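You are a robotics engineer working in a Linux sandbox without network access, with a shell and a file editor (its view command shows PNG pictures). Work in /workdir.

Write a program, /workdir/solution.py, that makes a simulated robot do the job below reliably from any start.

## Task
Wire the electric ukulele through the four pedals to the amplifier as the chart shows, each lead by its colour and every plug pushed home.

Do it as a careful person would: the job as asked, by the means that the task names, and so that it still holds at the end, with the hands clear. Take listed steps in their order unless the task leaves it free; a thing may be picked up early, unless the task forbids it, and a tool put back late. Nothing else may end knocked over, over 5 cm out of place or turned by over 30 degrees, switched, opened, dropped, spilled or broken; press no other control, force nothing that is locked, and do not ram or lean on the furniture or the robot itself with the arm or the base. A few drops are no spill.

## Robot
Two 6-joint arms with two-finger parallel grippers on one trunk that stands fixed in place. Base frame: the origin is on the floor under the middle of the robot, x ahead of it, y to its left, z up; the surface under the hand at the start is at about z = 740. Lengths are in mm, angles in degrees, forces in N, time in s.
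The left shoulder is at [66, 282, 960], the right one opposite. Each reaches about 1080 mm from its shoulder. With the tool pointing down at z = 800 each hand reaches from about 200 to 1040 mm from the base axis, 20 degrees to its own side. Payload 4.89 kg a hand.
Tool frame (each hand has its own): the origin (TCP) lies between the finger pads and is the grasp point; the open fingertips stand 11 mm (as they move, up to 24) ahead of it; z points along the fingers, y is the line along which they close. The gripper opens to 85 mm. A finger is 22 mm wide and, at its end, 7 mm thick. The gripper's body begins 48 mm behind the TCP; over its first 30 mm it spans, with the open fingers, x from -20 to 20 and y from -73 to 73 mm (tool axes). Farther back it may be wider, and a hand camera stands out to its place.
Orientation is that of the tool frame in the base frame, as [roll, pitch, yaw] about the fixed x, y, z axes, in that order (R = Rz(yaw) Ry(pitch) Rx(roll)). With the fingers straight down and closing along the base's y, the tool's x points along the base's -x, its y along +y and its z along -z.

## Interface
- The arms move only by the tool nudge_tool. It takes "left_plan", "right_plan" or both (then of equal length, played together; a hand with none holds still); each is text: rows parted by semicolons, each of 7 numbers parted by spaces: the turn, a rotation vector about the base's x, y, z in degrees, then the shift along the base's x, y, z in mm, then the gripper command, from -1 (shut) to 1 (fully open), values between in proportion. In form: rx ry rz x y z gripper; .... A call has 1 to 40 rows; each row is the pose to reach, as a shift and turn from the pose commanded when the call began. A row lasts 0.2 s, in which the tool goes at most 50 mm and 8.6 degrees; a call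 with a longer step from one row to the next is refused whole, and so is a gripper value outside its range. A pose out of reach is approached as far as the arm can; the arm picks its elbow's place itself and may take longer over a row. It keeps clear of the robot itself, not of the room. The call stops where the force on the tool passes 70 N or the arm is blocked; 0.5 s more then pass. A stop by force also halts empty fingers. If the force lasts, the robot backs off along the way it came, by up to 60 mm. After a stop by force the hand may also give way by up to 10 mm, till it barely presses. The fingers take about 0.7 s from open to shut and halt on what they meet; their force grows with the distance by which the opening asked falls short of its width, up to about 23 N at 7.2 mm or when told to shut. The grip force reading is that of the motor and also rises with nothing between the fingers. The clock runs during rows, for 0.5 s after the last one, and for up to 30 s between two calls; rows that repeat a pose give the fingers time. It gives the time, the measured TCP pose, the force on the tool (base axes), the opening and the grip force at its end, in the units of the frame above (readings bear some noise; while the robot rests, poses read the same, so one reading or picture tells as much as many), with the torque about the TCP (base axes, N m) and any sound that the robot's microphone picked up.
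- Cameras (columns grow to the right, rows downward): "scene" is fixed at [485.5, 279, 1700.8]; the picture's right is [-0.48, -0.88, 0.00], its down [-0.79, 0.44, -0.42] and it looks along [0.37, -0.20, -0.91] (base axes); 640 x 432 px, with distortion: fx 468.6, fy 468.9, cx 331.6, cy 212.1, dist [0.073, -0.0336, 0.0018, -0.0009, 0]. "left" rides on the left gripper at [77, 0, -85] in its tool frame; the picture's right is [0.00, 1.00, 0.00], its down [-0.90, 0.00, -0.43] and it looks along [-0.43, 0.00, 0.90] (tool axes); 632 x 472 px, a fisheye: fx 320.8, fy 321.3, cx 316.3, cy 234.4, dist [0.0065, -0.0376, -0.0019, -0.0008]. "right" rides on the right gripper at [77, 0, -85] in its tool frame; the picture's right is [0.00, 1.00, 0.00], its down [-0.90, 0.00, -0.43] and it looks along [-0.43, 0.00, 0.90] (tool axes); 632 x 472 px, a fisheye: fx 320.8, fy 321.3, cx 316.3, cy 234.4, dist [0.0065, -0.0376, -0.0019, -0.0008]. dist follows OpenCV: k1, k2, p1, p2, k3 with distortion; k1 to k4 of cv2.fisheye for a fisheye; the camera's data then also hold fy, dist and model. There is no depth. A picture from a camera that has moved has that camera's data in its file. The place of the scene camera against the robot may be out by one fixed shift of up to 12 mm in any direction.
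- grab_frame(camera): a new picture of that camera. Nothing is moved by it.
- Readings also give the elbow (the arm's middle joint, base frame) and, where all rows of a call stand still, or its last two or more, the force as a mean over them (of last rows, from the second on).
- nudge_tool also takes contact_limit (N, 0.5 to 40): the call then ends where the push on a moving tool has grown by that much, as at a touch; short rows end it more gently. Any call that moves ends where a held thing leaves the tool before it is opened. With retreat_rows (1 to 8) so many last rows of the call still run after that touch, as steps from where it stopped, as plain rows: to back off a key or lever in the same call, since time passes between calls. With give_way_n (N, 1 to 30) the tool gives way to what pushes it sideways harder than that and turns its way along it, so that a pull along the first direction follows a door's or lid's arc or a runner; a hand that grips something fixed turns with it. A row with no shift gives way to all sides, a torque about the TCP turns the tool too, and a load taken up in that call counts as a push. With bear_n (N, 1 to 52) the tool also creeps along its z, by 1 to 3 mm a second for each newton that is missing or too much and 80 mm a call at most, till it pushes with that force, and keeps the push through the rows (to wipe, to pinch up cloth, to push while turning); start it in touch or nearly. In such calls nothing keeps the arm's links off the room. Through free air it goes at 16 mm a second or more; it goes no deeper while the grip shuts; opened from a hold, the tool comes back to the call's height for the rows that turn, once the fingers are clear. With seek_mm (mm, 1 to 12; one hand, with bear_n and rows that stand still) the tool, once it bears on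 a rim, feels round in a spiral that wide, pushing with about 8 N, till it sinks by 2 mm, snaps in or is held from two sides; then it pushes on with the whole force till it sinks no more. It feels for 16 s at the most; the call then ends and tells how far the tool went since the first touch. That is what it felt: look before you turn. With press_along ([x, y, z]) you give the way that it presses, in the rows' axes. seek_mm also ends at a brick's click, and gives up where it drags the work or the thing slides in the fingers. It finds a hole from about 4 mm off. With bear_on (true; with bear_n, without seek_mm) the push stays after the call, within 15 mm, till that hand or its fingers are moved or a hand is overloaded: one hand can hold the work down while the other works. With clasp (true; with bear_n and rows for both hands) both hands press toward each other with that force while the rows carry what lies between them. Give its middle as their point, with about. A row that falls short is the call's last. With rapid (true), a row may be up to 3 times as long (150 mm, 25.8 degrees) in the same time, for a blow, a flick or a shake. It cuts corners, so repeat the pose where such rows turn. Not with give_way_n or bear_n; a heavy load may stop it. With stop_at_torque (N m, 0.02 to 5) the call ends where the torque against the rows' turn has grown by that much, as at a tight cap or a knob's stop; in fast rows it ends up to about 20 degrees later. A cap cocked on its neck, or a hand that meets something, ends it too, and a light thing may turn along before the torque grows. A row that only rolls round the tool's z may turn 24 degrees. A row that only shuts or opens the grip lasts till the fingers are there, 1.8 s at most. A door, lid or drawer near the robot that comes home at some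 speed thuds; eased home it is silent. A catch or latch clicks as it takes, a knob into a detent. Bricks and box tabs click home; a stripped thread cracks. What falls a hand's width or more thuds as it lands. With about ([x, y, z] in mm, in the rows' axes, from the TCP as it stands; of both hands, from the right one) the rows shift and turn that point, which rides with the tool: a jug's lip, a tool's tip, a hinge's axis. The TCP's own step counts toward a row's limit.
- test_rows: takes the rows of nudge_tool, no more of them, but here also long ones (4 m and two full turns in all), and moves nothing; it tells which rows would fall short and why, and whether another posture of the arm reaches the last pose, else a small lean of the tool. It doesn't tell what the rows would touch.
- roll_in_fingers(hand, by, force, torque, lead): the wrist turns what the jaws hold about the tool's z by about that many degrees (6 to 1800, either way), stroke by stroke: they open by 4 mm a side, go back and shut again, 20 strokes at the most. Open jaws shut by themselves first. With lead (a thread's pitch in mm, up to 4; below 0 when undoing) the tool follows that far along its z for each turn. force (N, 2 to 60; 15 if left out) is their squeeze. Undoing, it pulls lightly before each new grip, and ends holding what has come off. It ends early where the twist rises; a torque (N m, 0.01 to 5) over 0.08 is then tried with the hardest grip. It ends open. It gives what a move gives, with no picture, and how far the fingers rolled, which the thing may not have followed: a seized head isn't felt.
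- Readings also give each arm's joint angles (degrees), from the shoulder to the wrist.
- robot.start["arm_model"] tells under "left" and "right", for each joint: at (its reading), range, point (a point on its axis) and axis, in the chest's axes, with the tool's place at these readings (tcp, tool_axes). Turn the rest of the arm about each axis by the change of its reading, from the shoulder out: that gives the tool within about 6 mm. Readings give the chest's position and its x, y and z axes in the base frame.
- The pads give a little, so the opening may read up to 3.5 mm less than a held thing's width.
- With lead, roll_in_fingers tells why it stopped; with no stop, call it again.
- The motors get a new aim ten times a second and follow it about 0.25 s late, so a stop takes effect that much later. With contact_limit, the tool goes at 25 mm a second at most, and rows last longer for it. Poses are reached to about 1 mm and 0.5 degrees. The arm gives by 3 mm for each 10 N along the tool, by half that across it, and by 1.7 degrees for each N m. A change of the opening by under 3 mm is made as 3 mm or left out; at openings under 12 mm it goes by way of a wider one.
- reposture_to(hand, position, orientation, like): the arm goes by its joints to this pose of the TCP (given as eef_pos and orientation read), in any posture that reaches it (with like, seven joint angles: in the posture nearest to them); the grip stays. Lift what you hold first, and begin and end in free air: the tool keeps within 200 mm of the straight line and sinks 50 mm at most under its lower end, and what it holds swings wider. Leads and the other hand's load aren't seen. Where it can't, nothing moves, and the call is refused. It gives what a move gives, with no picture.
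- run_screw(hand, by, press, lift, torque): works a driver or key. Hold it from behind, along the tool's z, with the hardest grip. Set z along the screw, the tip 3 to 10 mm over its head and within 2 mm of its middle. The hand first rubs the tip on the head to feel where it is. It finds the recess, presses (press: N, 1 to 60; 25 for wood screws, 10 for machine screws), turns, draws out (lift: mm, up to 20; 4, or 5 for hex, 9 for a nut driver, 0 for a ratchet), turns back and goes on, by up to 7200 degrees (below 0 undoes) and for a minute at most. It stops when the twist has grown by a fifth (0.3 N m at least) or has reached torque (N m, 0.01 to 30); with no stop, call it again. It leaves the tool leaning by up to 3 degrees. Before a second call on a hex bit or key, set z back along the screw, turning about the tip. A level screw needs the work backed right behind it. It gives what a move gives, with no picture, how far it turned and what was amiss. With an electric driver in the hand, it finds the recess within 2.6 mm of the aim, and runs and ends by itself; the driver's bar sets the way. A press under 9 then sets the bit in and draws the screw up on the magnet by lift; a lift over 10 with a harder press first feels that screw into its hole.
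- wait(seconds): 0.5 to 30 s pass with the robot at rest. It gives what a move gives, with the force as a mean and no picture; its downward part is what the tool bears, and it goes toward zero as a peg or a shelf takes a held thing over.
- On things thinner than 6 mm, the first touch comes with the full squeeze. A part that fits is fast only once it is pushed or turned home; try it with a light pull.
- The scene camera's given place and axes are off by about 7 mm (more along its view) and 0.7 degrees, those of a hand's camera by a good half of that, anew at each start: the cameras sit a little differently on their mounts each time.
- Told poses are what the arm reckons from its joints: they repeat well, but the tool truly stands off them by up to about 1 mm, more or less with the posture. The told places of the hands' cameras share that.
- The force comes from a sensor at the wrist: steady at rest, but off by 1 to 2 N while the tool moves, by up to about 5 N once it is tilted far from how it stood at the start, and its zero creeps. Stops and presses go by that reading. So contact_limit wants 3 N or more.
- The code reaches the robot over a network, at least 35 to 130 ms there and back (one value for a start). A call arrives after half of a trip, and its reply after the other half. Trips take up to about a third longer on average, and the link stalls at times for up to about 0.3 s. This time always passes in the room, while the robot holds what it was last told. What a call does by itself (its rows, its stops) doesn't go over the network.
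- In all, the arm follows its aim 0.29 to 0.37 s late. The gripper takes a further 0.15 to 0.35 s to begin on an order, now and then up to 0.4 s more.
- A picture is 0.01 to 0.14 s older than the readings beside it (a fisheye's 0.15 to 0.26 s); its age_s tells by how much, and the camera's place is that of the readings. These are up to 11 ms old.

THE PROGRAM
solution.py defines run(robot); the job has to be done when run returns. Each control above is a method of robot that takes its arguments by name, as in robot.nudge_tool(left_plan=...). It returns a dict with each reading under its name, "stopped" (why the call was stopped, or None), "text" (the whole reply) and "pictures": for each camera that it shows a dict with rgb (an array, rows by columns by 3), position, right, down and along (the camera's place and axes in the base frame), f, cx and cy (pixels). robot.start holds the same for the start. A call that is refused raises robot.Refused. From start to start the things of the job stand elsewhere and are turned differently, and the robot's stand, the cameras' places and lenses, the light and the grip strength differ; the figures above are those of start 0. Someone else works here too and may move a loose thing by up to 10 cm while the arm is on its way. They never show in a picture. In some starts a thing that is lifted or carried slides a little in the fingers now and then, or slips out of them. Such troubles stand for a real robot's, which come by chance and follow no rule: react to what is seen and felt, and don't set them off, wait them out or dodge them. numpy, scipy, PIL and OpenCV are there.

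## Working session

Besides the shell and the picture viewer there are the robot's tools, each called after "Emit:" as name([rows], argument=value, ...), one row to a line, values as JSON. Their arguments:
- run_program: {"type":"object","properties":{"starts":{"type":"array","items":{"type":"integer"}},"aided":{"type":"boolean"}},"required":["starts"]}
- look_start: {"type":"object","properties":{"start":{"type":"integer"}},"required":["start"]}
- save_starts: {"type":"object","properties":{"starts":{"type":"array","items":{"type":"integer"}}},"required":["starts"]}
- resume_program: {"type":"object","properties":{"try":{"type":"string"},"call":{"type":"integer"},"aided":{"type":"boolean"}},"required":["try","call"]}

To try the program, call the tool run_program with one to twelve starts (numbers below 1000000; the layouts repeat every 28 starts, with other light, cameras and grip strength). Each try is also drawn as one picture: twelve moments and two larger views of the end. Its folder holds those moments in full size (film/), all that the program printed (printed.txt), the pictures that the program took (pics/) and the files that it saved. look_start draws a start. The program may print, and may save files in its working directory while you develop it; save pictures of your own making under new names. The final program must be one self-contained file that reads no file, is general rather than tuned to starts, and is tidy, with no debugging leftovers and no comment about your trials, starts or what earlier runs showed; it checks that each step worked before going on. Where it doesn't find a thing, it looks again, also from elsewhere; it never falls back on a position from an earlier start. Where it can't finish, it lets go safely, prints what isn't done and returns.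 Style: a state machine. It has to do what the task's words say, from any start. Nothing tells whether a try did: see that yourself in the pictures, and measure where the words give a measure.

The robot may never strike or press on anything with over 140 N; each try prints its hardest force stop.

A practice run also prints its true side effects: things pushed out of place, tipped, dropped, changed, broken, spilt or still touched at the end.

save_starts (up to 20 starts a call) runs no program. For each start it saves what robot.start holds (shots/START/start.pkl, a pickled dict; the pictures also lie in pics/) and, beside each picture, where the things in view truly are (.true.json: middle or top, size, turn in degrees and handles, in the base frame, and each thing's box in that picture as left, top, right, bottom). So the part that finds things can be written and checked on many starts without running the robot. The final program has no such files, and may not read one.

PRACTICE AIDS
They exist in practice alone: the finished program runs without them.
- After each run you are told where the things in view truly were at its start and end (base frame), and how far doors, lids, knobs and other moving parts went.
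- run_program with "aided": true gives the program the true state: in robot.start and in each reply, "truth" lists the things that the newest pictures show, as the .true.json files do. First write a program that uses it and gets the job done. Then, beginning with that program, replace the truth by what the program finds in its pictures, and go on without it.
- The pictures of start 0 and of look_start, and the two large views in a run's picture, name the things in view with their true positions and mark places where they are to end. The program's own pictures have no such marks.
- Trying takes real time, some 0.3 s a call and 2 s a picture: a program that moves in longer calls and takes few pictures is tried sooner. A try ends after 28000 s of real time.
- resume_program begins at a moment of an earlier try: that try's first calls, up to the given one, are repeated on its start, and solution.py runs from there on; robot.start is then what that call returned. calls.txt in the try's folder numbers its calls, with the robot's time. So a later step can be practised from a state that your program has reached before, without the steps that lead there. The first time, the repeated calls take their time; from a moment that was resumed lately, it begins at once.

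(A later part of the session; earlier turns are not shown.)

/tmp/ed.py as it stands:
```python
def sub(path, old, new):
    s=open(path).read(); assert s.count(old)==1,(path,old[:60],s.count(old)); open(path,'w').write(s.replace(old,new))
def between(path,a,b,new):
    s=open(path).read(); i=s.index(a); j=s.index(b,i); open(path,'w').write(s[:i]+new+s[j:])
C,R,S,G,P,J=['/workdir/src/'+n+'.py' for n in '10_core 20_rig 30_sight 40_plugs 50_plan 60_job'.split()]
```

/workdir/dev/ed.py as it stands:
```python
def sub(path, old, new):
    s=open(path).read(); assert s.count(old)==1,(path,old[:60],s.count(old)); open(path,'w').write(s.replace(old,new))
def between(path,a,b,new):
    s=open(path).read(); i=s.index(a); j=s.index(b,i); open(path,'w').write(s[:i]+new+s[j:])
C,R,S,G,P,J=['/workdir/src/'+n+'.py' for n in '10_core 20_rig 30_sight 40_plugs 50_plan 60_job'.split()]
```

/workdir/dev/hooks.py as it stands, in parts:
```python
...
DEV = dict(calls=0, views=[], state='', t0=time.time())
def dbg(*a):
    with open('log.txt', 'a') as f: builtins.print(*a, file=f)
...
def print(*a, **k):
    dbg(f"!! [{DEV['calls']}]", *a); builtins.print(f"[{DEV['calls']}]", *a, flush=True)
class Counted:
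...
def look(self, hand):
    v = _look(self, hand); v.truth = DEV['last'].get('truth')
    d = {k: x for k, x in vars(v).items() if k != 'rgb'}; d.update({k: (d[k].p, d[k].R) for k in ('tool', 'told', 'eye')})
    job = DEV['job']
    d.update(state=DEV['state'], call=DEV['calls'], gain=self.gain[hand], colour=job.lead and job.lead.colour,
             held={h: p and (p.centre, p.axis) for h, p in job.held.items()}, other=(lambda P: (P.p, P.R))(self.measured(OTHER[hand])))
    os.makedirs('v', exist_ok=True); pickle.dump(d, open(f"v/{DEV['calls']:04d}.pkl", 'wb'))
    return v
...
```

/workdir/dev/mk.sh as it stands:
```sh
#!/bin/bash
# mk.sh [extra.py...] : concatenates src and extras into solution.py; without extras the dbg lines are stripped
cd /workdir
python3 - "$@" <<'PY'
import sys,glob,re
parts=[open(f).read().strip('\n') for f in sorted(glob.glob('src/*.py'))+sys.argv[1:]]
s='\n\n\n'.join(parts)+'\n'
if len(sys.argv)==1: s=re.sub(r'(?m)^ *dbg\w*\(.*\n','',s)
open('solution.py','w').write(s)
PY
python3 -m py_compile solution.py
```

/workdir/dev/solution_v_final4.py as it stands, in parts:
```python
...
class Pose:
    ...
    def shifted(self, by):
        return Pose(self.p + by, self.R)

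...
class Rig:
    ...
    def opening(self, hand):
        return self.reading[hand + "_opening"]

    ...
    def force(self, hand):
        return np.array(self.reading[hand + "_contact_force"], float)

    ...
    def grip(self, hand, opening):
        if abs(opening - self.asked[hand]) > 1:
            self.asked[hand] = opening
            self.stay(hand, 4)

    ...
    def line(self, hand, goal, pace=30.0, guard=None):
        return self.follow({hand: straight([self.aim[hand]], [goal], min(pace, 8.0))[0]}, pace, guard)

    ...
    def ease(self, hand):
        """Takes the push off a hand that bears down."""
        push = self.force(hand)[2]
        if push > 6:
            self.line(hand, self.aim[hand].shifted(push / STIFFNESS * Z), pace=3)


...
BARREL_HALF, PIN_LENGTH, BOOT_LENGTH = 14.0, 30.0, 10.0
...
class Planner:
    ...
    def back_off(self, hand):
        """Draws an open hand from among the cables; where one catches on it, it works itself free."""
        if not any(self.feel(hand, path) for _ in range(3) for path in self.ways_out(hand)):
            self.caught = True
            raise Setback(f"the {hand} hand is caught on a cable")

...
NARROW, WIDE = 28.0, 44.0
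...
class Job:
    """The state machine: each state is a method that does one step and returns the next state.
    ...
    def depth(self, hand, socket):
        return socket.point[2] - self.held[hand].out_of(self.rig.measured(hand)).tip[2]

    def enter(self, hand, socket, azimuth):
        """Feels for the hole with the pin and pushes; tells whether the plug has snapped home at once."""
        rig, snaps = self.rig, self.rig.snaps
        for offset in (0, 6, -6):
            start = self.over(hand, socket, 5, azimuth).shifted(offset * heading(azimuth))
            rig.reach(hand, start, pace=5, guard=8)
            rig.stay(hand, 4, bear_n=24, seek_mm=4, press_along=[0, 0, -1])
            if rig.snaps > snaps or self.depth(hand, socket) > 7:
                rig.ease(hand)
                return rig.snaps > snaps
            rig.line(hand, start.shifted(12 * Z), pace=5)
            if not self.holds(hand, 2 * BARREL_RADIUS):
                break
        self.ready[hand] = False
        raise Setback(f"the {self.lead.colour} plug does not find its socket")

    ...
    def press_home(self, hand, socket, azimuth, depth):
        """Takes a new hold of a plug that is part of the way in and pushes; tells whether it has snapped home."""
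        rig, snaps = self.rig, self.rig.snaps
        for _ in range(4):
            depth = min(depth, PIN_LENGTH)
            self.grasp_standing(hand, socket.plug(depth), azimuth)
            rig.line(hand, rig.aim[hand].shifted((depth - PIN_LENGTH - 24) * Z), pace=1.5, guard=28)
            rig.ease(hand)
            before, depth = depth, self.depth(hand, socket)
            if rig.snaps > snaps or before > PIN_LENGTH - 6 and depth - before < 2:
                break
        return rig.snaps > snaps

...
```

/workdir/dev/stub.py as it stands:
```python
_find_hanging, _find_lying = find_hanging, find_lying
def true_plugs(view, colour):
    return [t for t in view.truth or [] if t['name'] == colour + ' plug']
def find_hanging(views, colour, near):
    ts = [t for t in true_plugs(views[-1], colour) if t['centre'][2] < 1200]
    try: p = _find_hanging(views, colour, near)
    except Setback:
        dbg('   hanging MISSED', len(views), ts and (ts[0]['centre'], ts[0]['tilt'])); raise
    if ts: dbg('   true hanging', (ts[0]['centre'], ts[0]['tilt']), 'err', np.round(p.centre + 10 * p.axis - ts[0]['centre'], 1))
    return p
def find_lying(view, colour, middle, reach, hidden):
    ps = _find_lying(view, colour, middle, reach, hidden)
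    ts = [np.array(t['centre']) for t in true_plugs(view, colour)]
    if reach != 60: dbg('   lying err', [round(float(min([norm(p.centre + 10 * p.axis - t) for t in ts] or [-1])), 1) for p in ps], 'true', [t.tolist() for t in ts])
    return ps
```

View /workdir/runs/062_start2179/film.png

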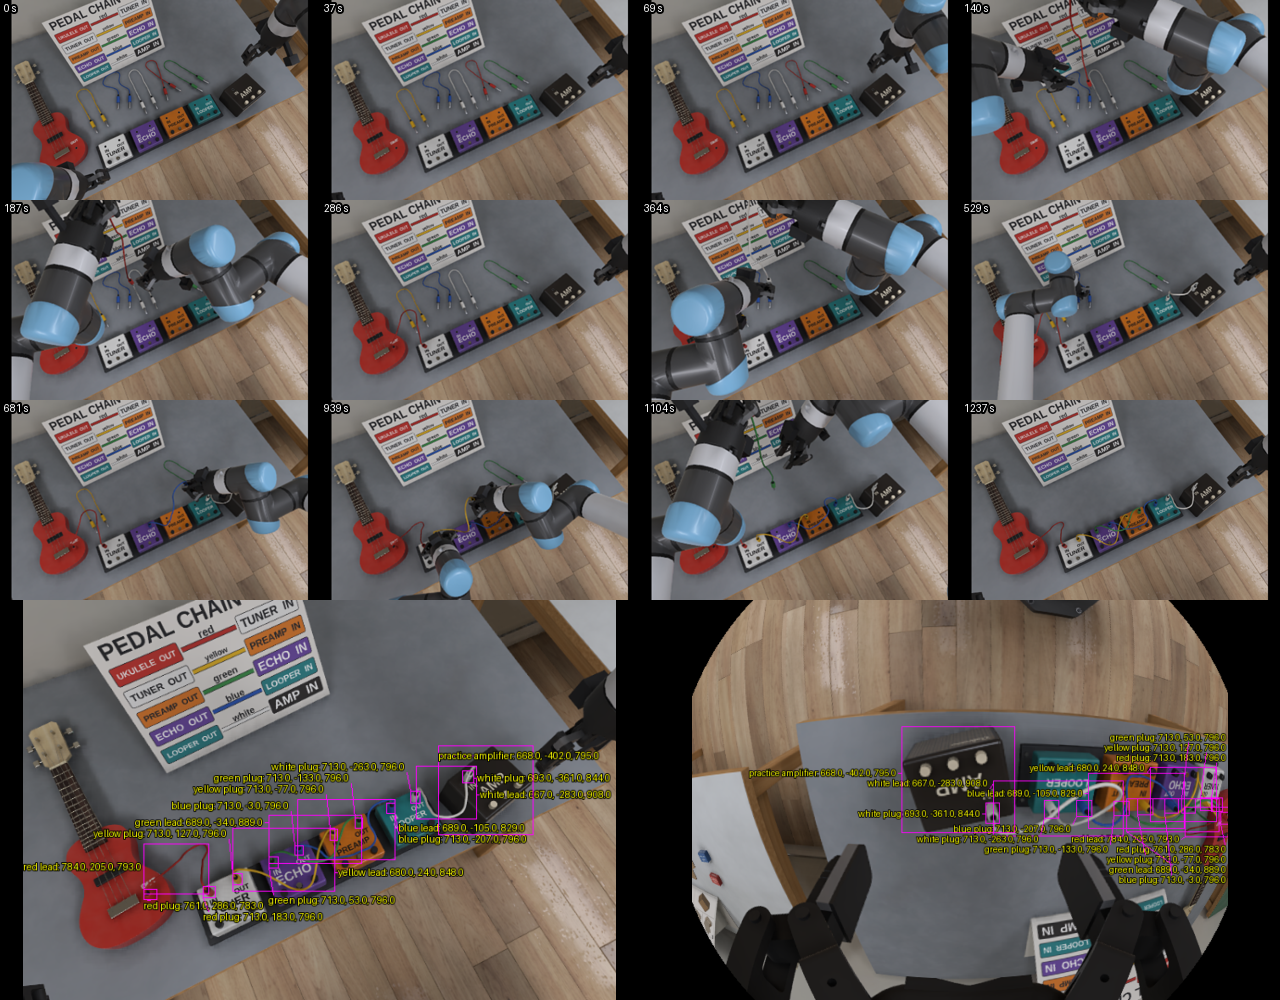

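```bash
cd /workdir && cat dev/t.py; ls runs/062_start2179/pics | grep png | wc -l;  ls runs/062_start2179/pics | grep png | tail -22; tail -45 runs/062_start2179/calls.txt | tr '\n' ';'
```

```text
from PIL import Image, ImageDraw
import glob,sys
fs=[f for f in sorted(glob.glob(f'/workdir/runs/{sys.argv[1]}/pics/*.png')) if int(sys.argv[2])<=int(f.split('/')[-1][:3])<=int(sys.argv[3])]
W=Image.new('RGB',(4*474,((len(fs)+3)//4)*354))
for i,f in enumerate(fs):
    im=Image.open(f).resize((474,354),Image.LANCZOS); ImageDraw.Draw(im).text((3,3),f.split('/')[-1],fill='yellow'); W.paste(im,(474*(i%4),354*(i//4)))
W.save('/tmp/a.png')
127
387_left.png
389_left.png
397_right.png
399_right.png
401_right.png
403_right.png
405_right.png
407_right.png
409_right.png
411_right.png
415_left.png
417_left.png
425_right.png
427_right.png
435_left.png
437_left.png
439_left.png
441_left.png
445_right.png
448_right.png
450_right.png
452_right.png
358 1120.5 s grab_frame;359 1122.6 s nudge_tool;360 1122.6 s grab_frame;361 1125.5 s nudge_tool;362 1125.6 s grab_frame;363 1127.8 s nudge_tool;364 1144.8 s nudge_tool;365 1151.8 s nudge_tool;366 1151.9 s grab_frame;367 1157.5 s nudge_tool;368 1157.5 s grab_frame;369 1159.4 s nudge_tool;370 1164.7 s nudge_tool;371 1166.8 s nudge_tool;372 1176.0 s nudge_tool;373 1179.3 s nudge_tool;374 1182.4 s nudge_tool;375 1182.5 s grab_frame;376 1184.0 s nudge_tool;377 1184.1 s grab_frame;378 1186.2 s nudge_tool;379 1191.7 s nudge_tool;380 1193.6 s nudge_tool;381 1202.8 s nudge_tool;382 1205.5 s nudge_tool;383 1207.9 s nudge_tool;384 1210.5 s nudge_tool;385 1210.5 s grab_frame;386 1212.7 s nudge_tool;387 1212.8 s grab_frame;388 1215.4 s nudge_tool;389 1215.4 s grab_frame;390 1217.7 s nudge_tool;391 1217.8 s grab_frame;392 1220.9 s nudge_tool;393 1223.3 s nudge_tool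;394 1225.5 s nudge_tool;395 1225.5 s grab_frame;396 1227.7 s nudge_tool;397 1227.8 s grab_frame;398 1230.4 s nudge_tool;399 1230.5 s grab_frame;400 1232.6 s nudge_tool;401 1232.7 s grab_frame;402 1236.7 s nudge_tool;
```

```bash
cd /workdir && python3 - <<'EOF'
from PIL import Image
fs=['435_left','437_left']
W=Image.new('RGB',(1896,1000))
for i,f in enumerate(fs):
    im=Image.open(f'runs/062_start2179/pics/{f}.png'); W.paste(im.resize((948,708),Image.LANCZOS),(948*i,0))
W.crop((0,0,1896,708)).save('/tmp/a.png')
EOF
grep -rh "red plug" runs/0[1-9]*/result* 2>/dev/null | head -1; ls runs/062_start2179
```

```text
calls.txt
film
film.png
pics
printed.txt
solution.py
```

View /tmp/a.png

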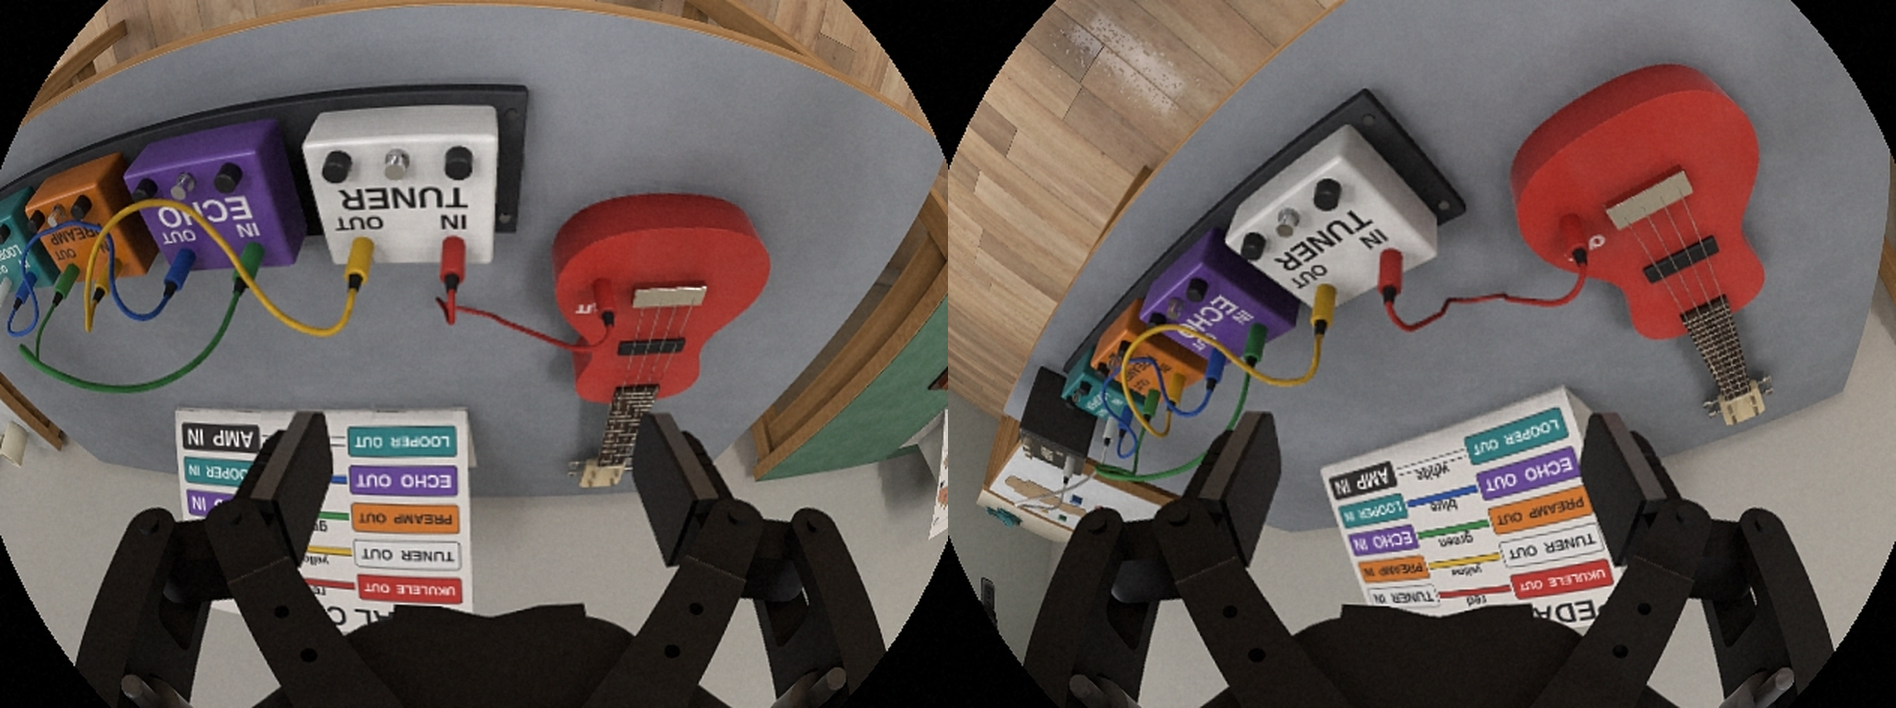

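```bash
cd /workdir && sed -n 66,105p runs/062_start2179/calls.txt | tr '\n' ';'; echo; sed -n 66,100p runs/062_start2266/calls.txt | tr '\n' ';'; grep -h "PUSHED red left\|PRESSED" runs/0[3-5]*/log.txt | cut -c1-110 | head -70
```

```text
66 168.5 s nudge_tool;67 170.6 s nudge_tool;68 175.0 s nudge_tool;69 177.7 s nudge_tool;70 177.8 s grab_frame;71 181.2 s wait;72 181.3 s grab_frame;73 184.7 s wait;74 184.7 s grab_frame;75 187.3 s nudge_tool;76 187.4 s grab_frame;77 189.4 s nudge_tool;78 189.5 s grab_frame;79 192.4 s nudge_tool;80 192.4 s grab_frame;81 194.7 s nudge_tool;82 212.4 s nudge_tool;83 225.6 s nudge_tool;84 225.7 s grab_frame;85 231.2 s nudge_tool;86 231.3 s grab_frame;87 233.4 s nudge_tool;88 238.2 s nudge_tool;89 240.1 s nudge_tool;90 249.2 s nudge_tool;91 253.6 s nudge_tool;92 257.3 s nudge_tool;93 257.4 s grab_frame;94 261.9 s nudge_tool;95 262.0 s grab_frame;96 263.5 s nudge_tool;97 263.6 s grab_frame;98 265.7 s nudge_tool;99 271.4 s nudge_tool;100 273.3 s nudge_tool;101 283.1 s nudge_tool;102 285.8 s nudge_tool;103 288.2 s nudge_tool;104 291.4 s nudge_tool;105 291.4 s grab_frame;
66 167.2 s nudge_tool;67 169.4 s nudge_tool;68 173.7 s nudge_tool;69 176.3 s nudge_tool;70 176.3 s grab_frame;71 179.7 s wait;72 179.8 s grab_frame;73 183.2 s wait;74 183.3 s grab_frame;75 185.9 s nudge_tool;76 185.9 s grab_frame;77 188.0 s nudge_tool;78 188.1 s grab_frame;79 191.0 s nudge_tool;80 192.3 s nudge_tool;81 192.4 s grab_frame;82 194.6 s nudge_tool;83 212.3 s nudge_tool;84 227.2 s nudge_tool;85 227.3 s grab_frame;86 232.8 s nudge_tool;87 232.9 s grab_frame;88 235.0 s nudge_tool;89 242.0 s nudge_tool;90 244.0 s nudge_tool;91 253.1 s nudge_tool;92 257.8 s nudge_tool;93 263.6 s nudge_tool;94 263.7 s grab_frame;95 268.2 s nudge_tool;96 268.3 s grab_frame;97 269.8 s nudge_tool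;98 269.9 s grab_frame;99 272.0 s nudge_tool;100 277.9 s nudge_tool;PUSHED red left 150 0 depth 30.1 snap [1.7 1.8 1.2] [[-1.7, 0.8, -28.7]]
PUSHED red left 150 0 depth 29.8 snap [0.3 0.5 0.5] [[-0.6, 0.3, -18.5]]
PRESSED 27.5 33.3 True [ 3.3 -2.7  8.4]
PUSHED red left 150 0 depth 18.4 None [-1.6 -0.9  1.9] [[-1.7, 1.4, -19.6]]
PRESSED 18.4 28.6 True [-0.8 -1.2  2.6]
PRESSED 20.6 32.0 True [-3.7 -0.9  3.9]
PRESSED 19.6 30.5 True [-1.4 -0.8  2.5]
PUSHED red left 150 0 depth 30.0 snap [-0.7  1.3  2.7] [[-1.5, 1.1, -28.9]]
PUSHED red left 150 0 depth 9.6 None [ 5.3 -0.4  3.8] [[-2.8, -2.0, -10.2]]
PRESSED 9.6 32.3 False [ 4.  -1.3  3.9]
PRESSED 30.0 32.4 False [ 4.  -2.   2.9]
PRESSED 30.0 32.0 False [ 3.  -1.6  4.4]
PUSHED red left 150 0 depth 29.9 snap [2.6 3.4 2.5] [[-1.1, 0.4, -28.7]]
PRESSED 21.7 32.1 True [ 1.4  1.  10.6]
PUSHED red left 150 0 depth 29.0 snap [-1.4  0.4  4.1] [[-1.1, 1.0, -28.5]]
PRESSED 12.0 32.9 True [-2.5  1.5 10.2]
PUSHED red left 150 0 depth 29.2 snap [-1.5 -2.3  1.6] [[-1.1, 0.9, -19.4]]
PUSHED red left 150 0 depth 12.1 None [-1.5 -2.9  1.1] [[-2.6, 1.8, -13.0]]
PRESSED 12.1 28.8 True [-1.4 -2.3  2.5]
PUSHED red left 150 0 depth 29.0 snap [-0.8 -2.7  4. ] [[-1.2, 0.7, -18.7]]
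PUSHED red left 150 0 depth 29.7 snap [ 3.6 -1.2  4.2] [[-1.0, 1.1, -28.9]]
PUSHED red left 150 0 depth 29.2 snap [-2.4 -2.3  3.3] [[-0.9, 0.7, -28.6]]
PUSHED red left 150 0 depth 29.8 snap [-0.1  1.2  4.1] [[-1.2, 0.4, -28.7]]
PUSHED red left 150 0 depth 28.6 snap [0.6 0.6 4.3] [[-3.1, 1.3, -29.7]]
PUSHED red left 150 0 depth 29.2 snap [ 0.6 -0.9  5. ] [[-2.4, 1.4, -28.2]]
PRESSED 26.9 27.6 False [-3.   1.   3.4]
PRESSED 18.8 30.6 True [-2.  -0.9  1.9]
PRESSED 30.0 29.8 False [-3.2  0.4  1.9]
PUSHED red left 150 0 depth 29.0 snap [1.9 0.9 4.4] [[-0.8, 0.1, -28.9]]
PUSHED red left 150 0 depth 26.8 None [ 1.5 -0.4  1.9] [[-2.0, 2.0, -26.8]]
PRESSED 26.8 28.1 False [ 2.  -0.3  2. ]
PRESSED 30.0 30.1 False [2.7 0.2 1.8]
PRESSED 20.0 30.9 True [ 0.9 -2.9  2.6]
PUSHED red left 150 0 depth 29.1 snap [-0.2 -1.1  2.4] [[-1.0, 0.7, -20.1]]
PRESSED 22.5 30.4 True [-1.7 -2.3  1.3]
PRESSED 8.0 10.2 False [-2.1 -0.6  2.7]
PRESSED 10.2 30.8 True [-2.8 -0.4  3.6]
PUSHED red left 150 0 depth 29.4 snap [0.6 0.  1. ] [[-0.3, 0.4, -19.3]]
PRESSED 9.7 31.0 True [ 1.2 -1.   2.8]
PRESSED 10.9 31.8 True [-2.1 -1.1  1.7]
PRESSED 9.6 30.3 True [-3.1 -0.4  4.8]
PUSHED red left 150 0 depth 27.3 None [-0.2 -1.9  2.4] [[-0.6, 1.1, -15.8]]
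PRESSED 27.3 28.1 False [-1.  -3.8  3.9]
PRESSED 30.0 29.6 False [ 0.2 -2.8  1.9]
PUSHED red left 150 0 depth 29.9 snap [-1.9  0.9  3. ] [[-1.1, 0.2, -28.6]]
PUSHED red left 150 0 depth 29.4 snap [ 1.2 -1.7  1.2] [[-2.3, 1.5, -20.8]]
PUSHED red left 150 0 depth 29.9 snap [ 0.5 -2.6  2. ] [[-0.8, 0.2, -19.8]]
```

```bash
cd /workdir && cat > dev/x.py <<'EOF'
def run(robot):
    r=Counted(robot); job=Job(r); DEV['job']=job
    rig,plan=job.rig,job.plan; hand='left'
    def T(tag):
        rig.look(hand); print(tag, rig.aim[hand].p.round(1), rig.force(hand), rig.opening(hand), [(a['name'],a['centre'],a.get('tilt')) for a in DEV['last'].get('truth',[]) if a['name'].startswith('red plug') or 'uku' in a['name']])
    print({k:v for k,v in robot.start.items() if k in('heard','stopped','text')})
    rig.asked[hand]=0
    T('start')
    rig.grip(hand,NARROW); T('open')
    rig.grip(hand,0); T('shut')
    s=rig.line(hand, rig.aim[hand].shifted(-15*Z), pace=1.5, guard=28); print(s, rig.reading.get('heard')); T('pressed')
    rig.ease(hand); rig.grip(hand,NARROW); T('open')
    plan.back_off(hand); T('away')
EOF
dev/mk.sh dev/hooks.py dev/x.py
```

```text
(no output)
```

Emit:
resume_program(try="062_start2179", call=99, aided=true)

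```text
start 2179: the program ran to its end; ended at 291 s after 11 calls; force stops 0; side effects: none; picture: runs/063_start2179/film.png
truly, at the start (base frame, mm): red lead middle [942.0, -138.0, 746.0]; red plug middle [828.0, -129.0, 747.0], turned 80.0 degrees; red plug middle [840.0, -178.0, 748.0], turned 119.0 degrees; yellow lead middle [941.0, 194.0, 743.0]; yellow plug middle [824.0, 205.0, 747.0], turned -83.0 degrees; yellow plug middle [830.0, 155.0, 747.0], turned -83.0 degrees; green lead middle [910.0, -231.0, 743.0]; green plug middle [797.0, -264.0, 747.0], turned -62.0 degrees; green plug middle [820.0, -308.0, 747.0], turned -62.0 degrees; blue lead middle [975.0, 52.0, 743.0]; blue plug middle [883.0, 75.0, 747.0], turned -112.0 degrees; blue plug middle [865.0, 28.0, 747.0], turned -112.0 degrees; white lead middle [928.0, -41.0, 743.0]; white plug middle [813.0, -15.0, 747.0], turned -90.0 degrees; white plug middle [812.0, -65.0, 747.0], turned -91.0 degrees; practice amplifier middle [668.0, -402.0, 795.0], turned -77.0 degrees
truly, at the end (base frame, mm): red lead middle [784.0, 206.0, 863.0]; red plug middle [761.0, 286.0, 782.0], turned 158.0 degrees; red plug middle [713.0, 183.0, 796.0], turned -31.0 degrees; yellow lead middle [941.0, 194.0, 743.0]; yellow plug middle [824.0, 205.0, 747.0], turned -83.0 degrees; yellow plug middle [830.0, 155.0, 747.0], turned -83.0 degrees; green lead middle [910.0, -231.0, 743.0]; green plug middle [797.0, -264.0, 747.0], turned -62.0 degrees; green plug middle [820.0, -308.0, 747.0], turned -62.0 degrees; blue lead middle [975.0, 52.0, 743.0]; blue plug middle [883.0, 75.0, 747.0], turned -112.0 degrees; blue plug middle [865.0, 28.0, 747.0], turned -112.0 degrees; white lead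 middle [928.0, -41.0, 743.0]; white plug middle [813.0, -15.0, 747.0], turned -90.0 degrees; white plug middle [812.0, -65.0, 747.0], turned -91.0 degrees; electric ukulele middle [969.0, 364.0, 763.0], turned -173.0 degrees
[0] {'stopped': 'stopped in row 4 (left hand): it sank and bears again, or is held from two sides; the commanded pose is now the measured one', 'text': "time: 271.4\nleft_eef_pos: [753.1, 290.3, 803.5]\nleft_orientation: [179.6, 41.0, 149.9]\nleft_contact_force: [0.5, 0.9, 4.8]\nleft_mean force: [-0.23, 2.01, 7.68]\nleft_moment: [0.06, 0.12, -0.02]\nleft_opening: 13.9\nleft_grasp_force: 28.6\nleft_joint angles: [-8.6, 41.3, 0.0, 111.7, 187.4, 66.1, -31.1]\nleft_elbow: [339.0, 455.2, 1279.0]\nright_eef_pos: [599.6, -399.8, 1080.3]\nright_orientation: [-179.9, -0.1, 180.0]\nright_contact_force: [-0.8, 0.0, 0.2]\nright_mean force: [-0.67, 0.15, -0.22]\nright_moment: [0.0, -0.12, 0.0]\nright_opening: 27.9\nright_grasp_force: 0.1\nright_joint angles: [-12.2, 4.9, 0.0, 94.0, 98.9, 90.1, -12.2]\nright_elbow: [96.9, -421.0, 1383.0]\nleft joints allow a turn about the tool's z of: [140.0, -200.0]\nthe left tool went since the first touch: [-1.0, 0.2, -19.6]\nchest position: [-0.1, 0.0, 960.2]\nchest axes: [[1.0, 0.0, 0.0001], [0.0, 1.0, 0.0], [-0.0001, 0.0, 1.0]]\nheard: snap\nstopped in row 4 (left hand): it sank and bears again, or is held from two sides; the commanded pose is now the measured one", 'heard': 'snap'}
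[1] start [753.1 290.3 803.5] [0.5 0.9 4.8] 13.9 [('red plug', [761.0, 286.0, 783.0], 1), ('red plug', [713.0, 183.0, 796.0], 0), ('electric ukulele', [969.0, 364.0, 763.0], 0)]
[3] open [753.1 290.3 803.5] [1.  1.6 3.9] 27.9 [('red plug', [761.0, 286.0, 783.0], 1), ('red plug', [713.0, 183.0, 796.0], 0), ('electric ukulele', [969.0, 364.0, 763.0], 0)]
[5] shut [753.1 290.3 803.5] [-1.6 -0.1  3.3] 13.9 [('red plug', [761.0, 286.0, 783.0], 1), ('red plug', [713.0, 183.0, 796.0], 0), ('electric ukulele', [969.0, 364.0, 763.0], 0)]
[6] stopped in row 12 (left hand): the force on the tool changed by as much as was asked; the commanded pose now lies on the row's line, as far along as the tool got None
[7] pressed [752.6 290.5 803.4] [ 0.3 -0.7  3.8] 13.9 [('red plug', [761.0, 286.0, 782.0], 1), ('red plug', [713.0, 183.0, 796.0], 0), ('electric ukulele', [969.0, 364.0, 763.0], 0)]
[9] open [752.6 290.5 803.4] [1.  2.4 3.4] 27.9 [('red plug', [761.0, 286.0, 782.0], 0), ('red plug', [713.0, 183.0, 796.0], 0), ('electric ukulele', [969.0, 364.0, 763.0], 0)]
[11] away [706.8 316.9 999.5] [0.3 0.6 0.5] 27.9 [('red plug', [761.0, 286.0, 782.0], 0), ('red plug', [713.0, 183.0, 796.0], 0), ('electric ukulele', [969.0, 364.0, 763.0], 0)]
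```

```bash
cd /workdir && ls runs/062_start2179/pics | grep png | tr '\n' ' '; dev/py t.py 062_start2179 272 318
```

```text
000_left.png 000_right.png 000_scene.png 003_left.png 006_left.png 010_right.png 012_right.png 015_right.png 017_right.png 020_right.png 022_right.png 025_right.png 027_right.png 031_left.png 034_left.png 036_left.png 038_left.png 041_left.png 043_left.png 046_left.png 048_right.png 052_right.png 056_right.png 070_left.png 073_left.png 075_left.png 077_left.png 080_left.png 089_right.png 091_right.png 093_right.png 096_right.png 098_right.png 100_right.png 106_right.png 108_right.png 117_left.png 119_left.png 121_left.png 131_right.png 134_right.png 147_left.png 149_left.png 151_left.png 153_left.png 156_left.png 158_left.png 160_left.png 168_right.png 170_right.png 172_right.png 174_right.png 177_right.png 182_left.png 184_left.png 192_right.png 194_right.png 196_right.png 205_left.png 208_left.png 220_right.png 222_right.png 224_right.png 226_right.png 228_right.png 236_left.png 238_left.png 240_left.png 242_left.png 244_left.png 249_left.png 251_left.png 259_right.png 261_right.png 269_left.png 273_left.png 282_left.png 287_right.png 291_left.png 302_right.png 304_right.png 306_right.png 308_right.png 311_right.png 313_right.png 315_right.png 322_left.png 324_left.png 326_left.png 329_left.png 331_left.png 333_left.png 335_left.png 337_left.png 339_left.png 341_left.png 345_left.png 348_left.png 355_right.png 357_right.png 366_right.png 369_right.png 381_left.png 383_left.png 385_left.png 387_left.png 389_left.png 397_right.png 399_right.png 401_right.png 403_right.png 405_right.png 407_right.png 409_right.png 411_right.png 415_left.png 417_left.png 425_right.png 427_right.png 435_left.png 437_left.png 439_left.png 441_left.png 445_right.png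 448_right.png 450_right.png 452_right.png 
```

View /tmp/a.png

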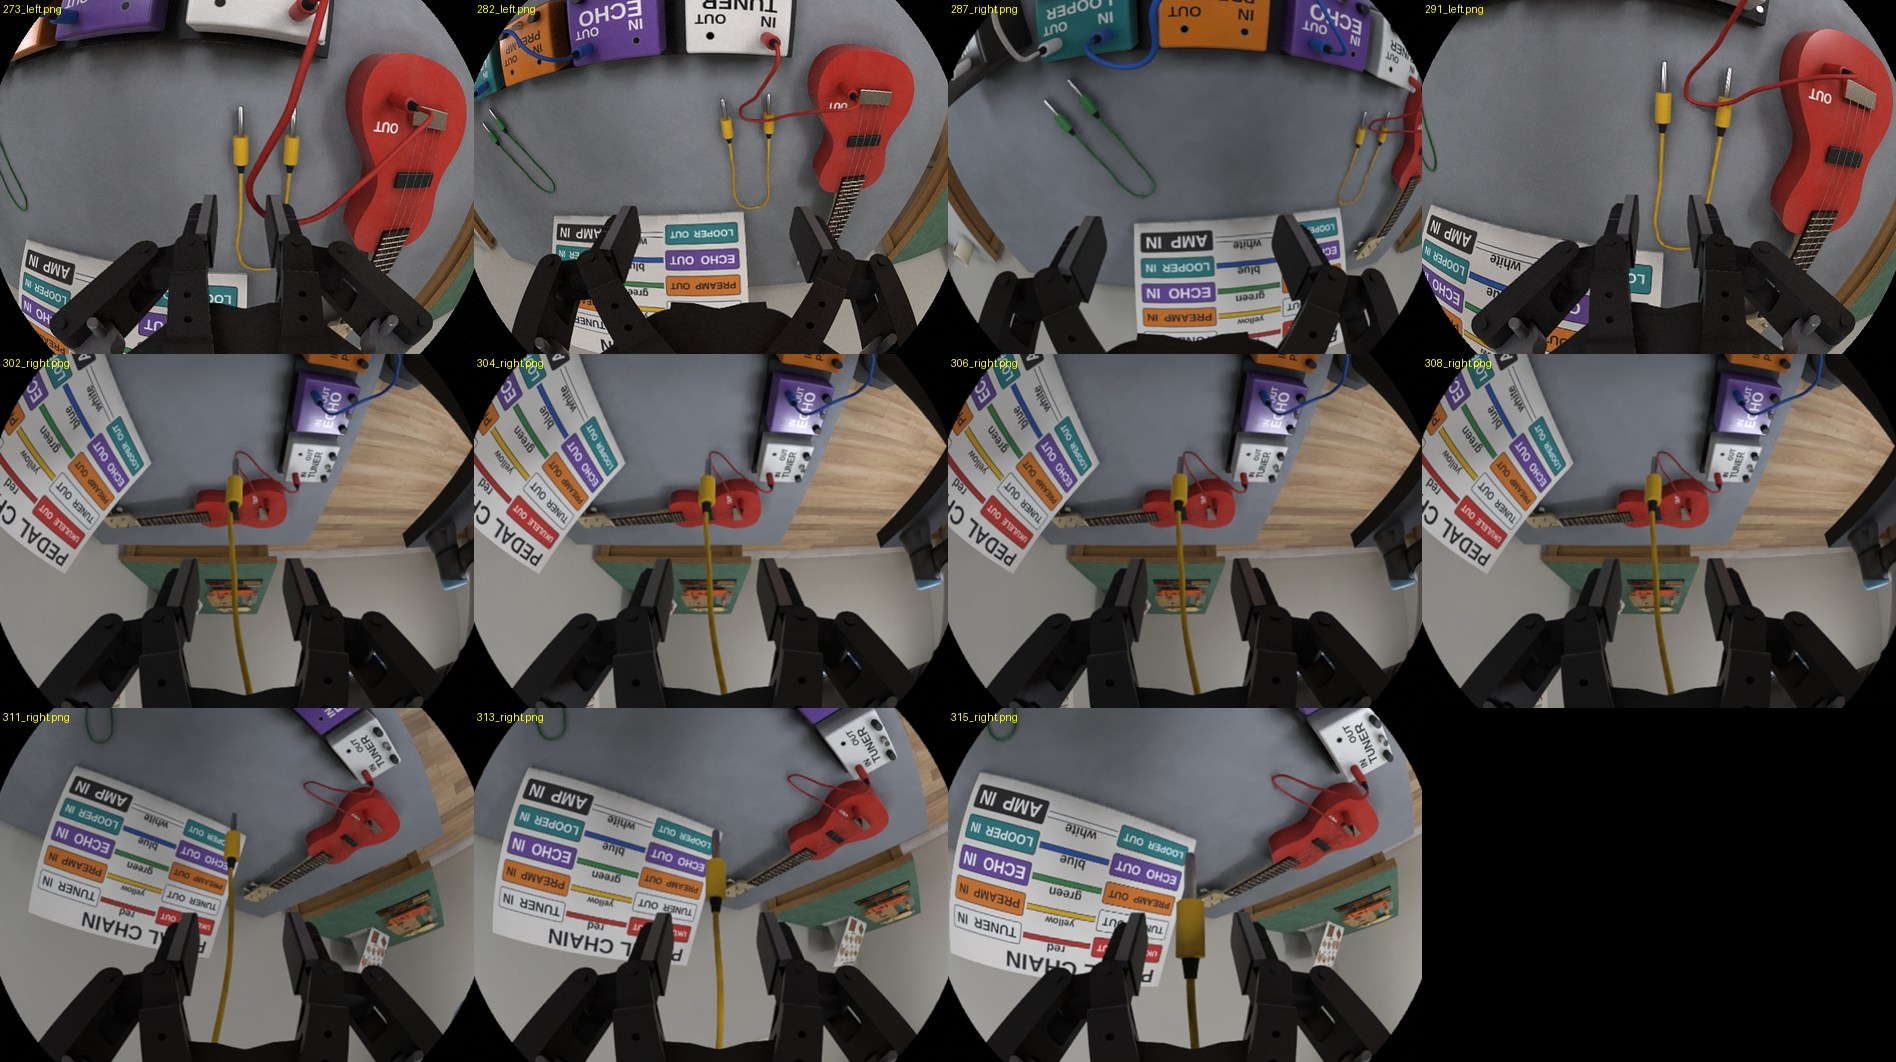

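```bash
cd /workdir && cat > dev/e.py <<'EOF'
from ed import *
sub(J, '''    def enter(self, hand, socket, azimuth):
''', '''    def bear_down(self, hand, stroke):
        """Pushes a plug down until it bears firmly, and takes the push off again."""
        self.rig.line(hand, self.rig.aim[hand].shifted(-stroke * Z), pace=1.5, guard=28)
        self.rig.ease(hand)

    def enter(self, hand, socket, azimuth):
''')
sub(J, '''            if rig.snaps > snaps or self.depth(hand, socket) > 7:
                rig.ease(hand)
                return rig.snaps > snaps
''', '''            if rig.snaps > snaps:
                self.bear_down(hand, 13)
                dbg('FIRMED', self.depth(hand, socket).round(1), rig.force(hand))
                return True
            if self.depth(hand, socket) > 7:
                rig.ease(hand)
                return False
''')
sub(J, '''            rig.line(hand, rig.aim[hand].shifted((depth - PIN_LENGTH - 24) * Z), pace=1.5, guard=28)
            rig.ease(hand)
''', '''            self.bear_down(hand, PIN_LENGTH - depth + 24)
''')
EOF
dev/py e.py; dev/mk.sh dev/hooks.py dev/stub.py dev/inject2.py
```

```text
(no output)
```

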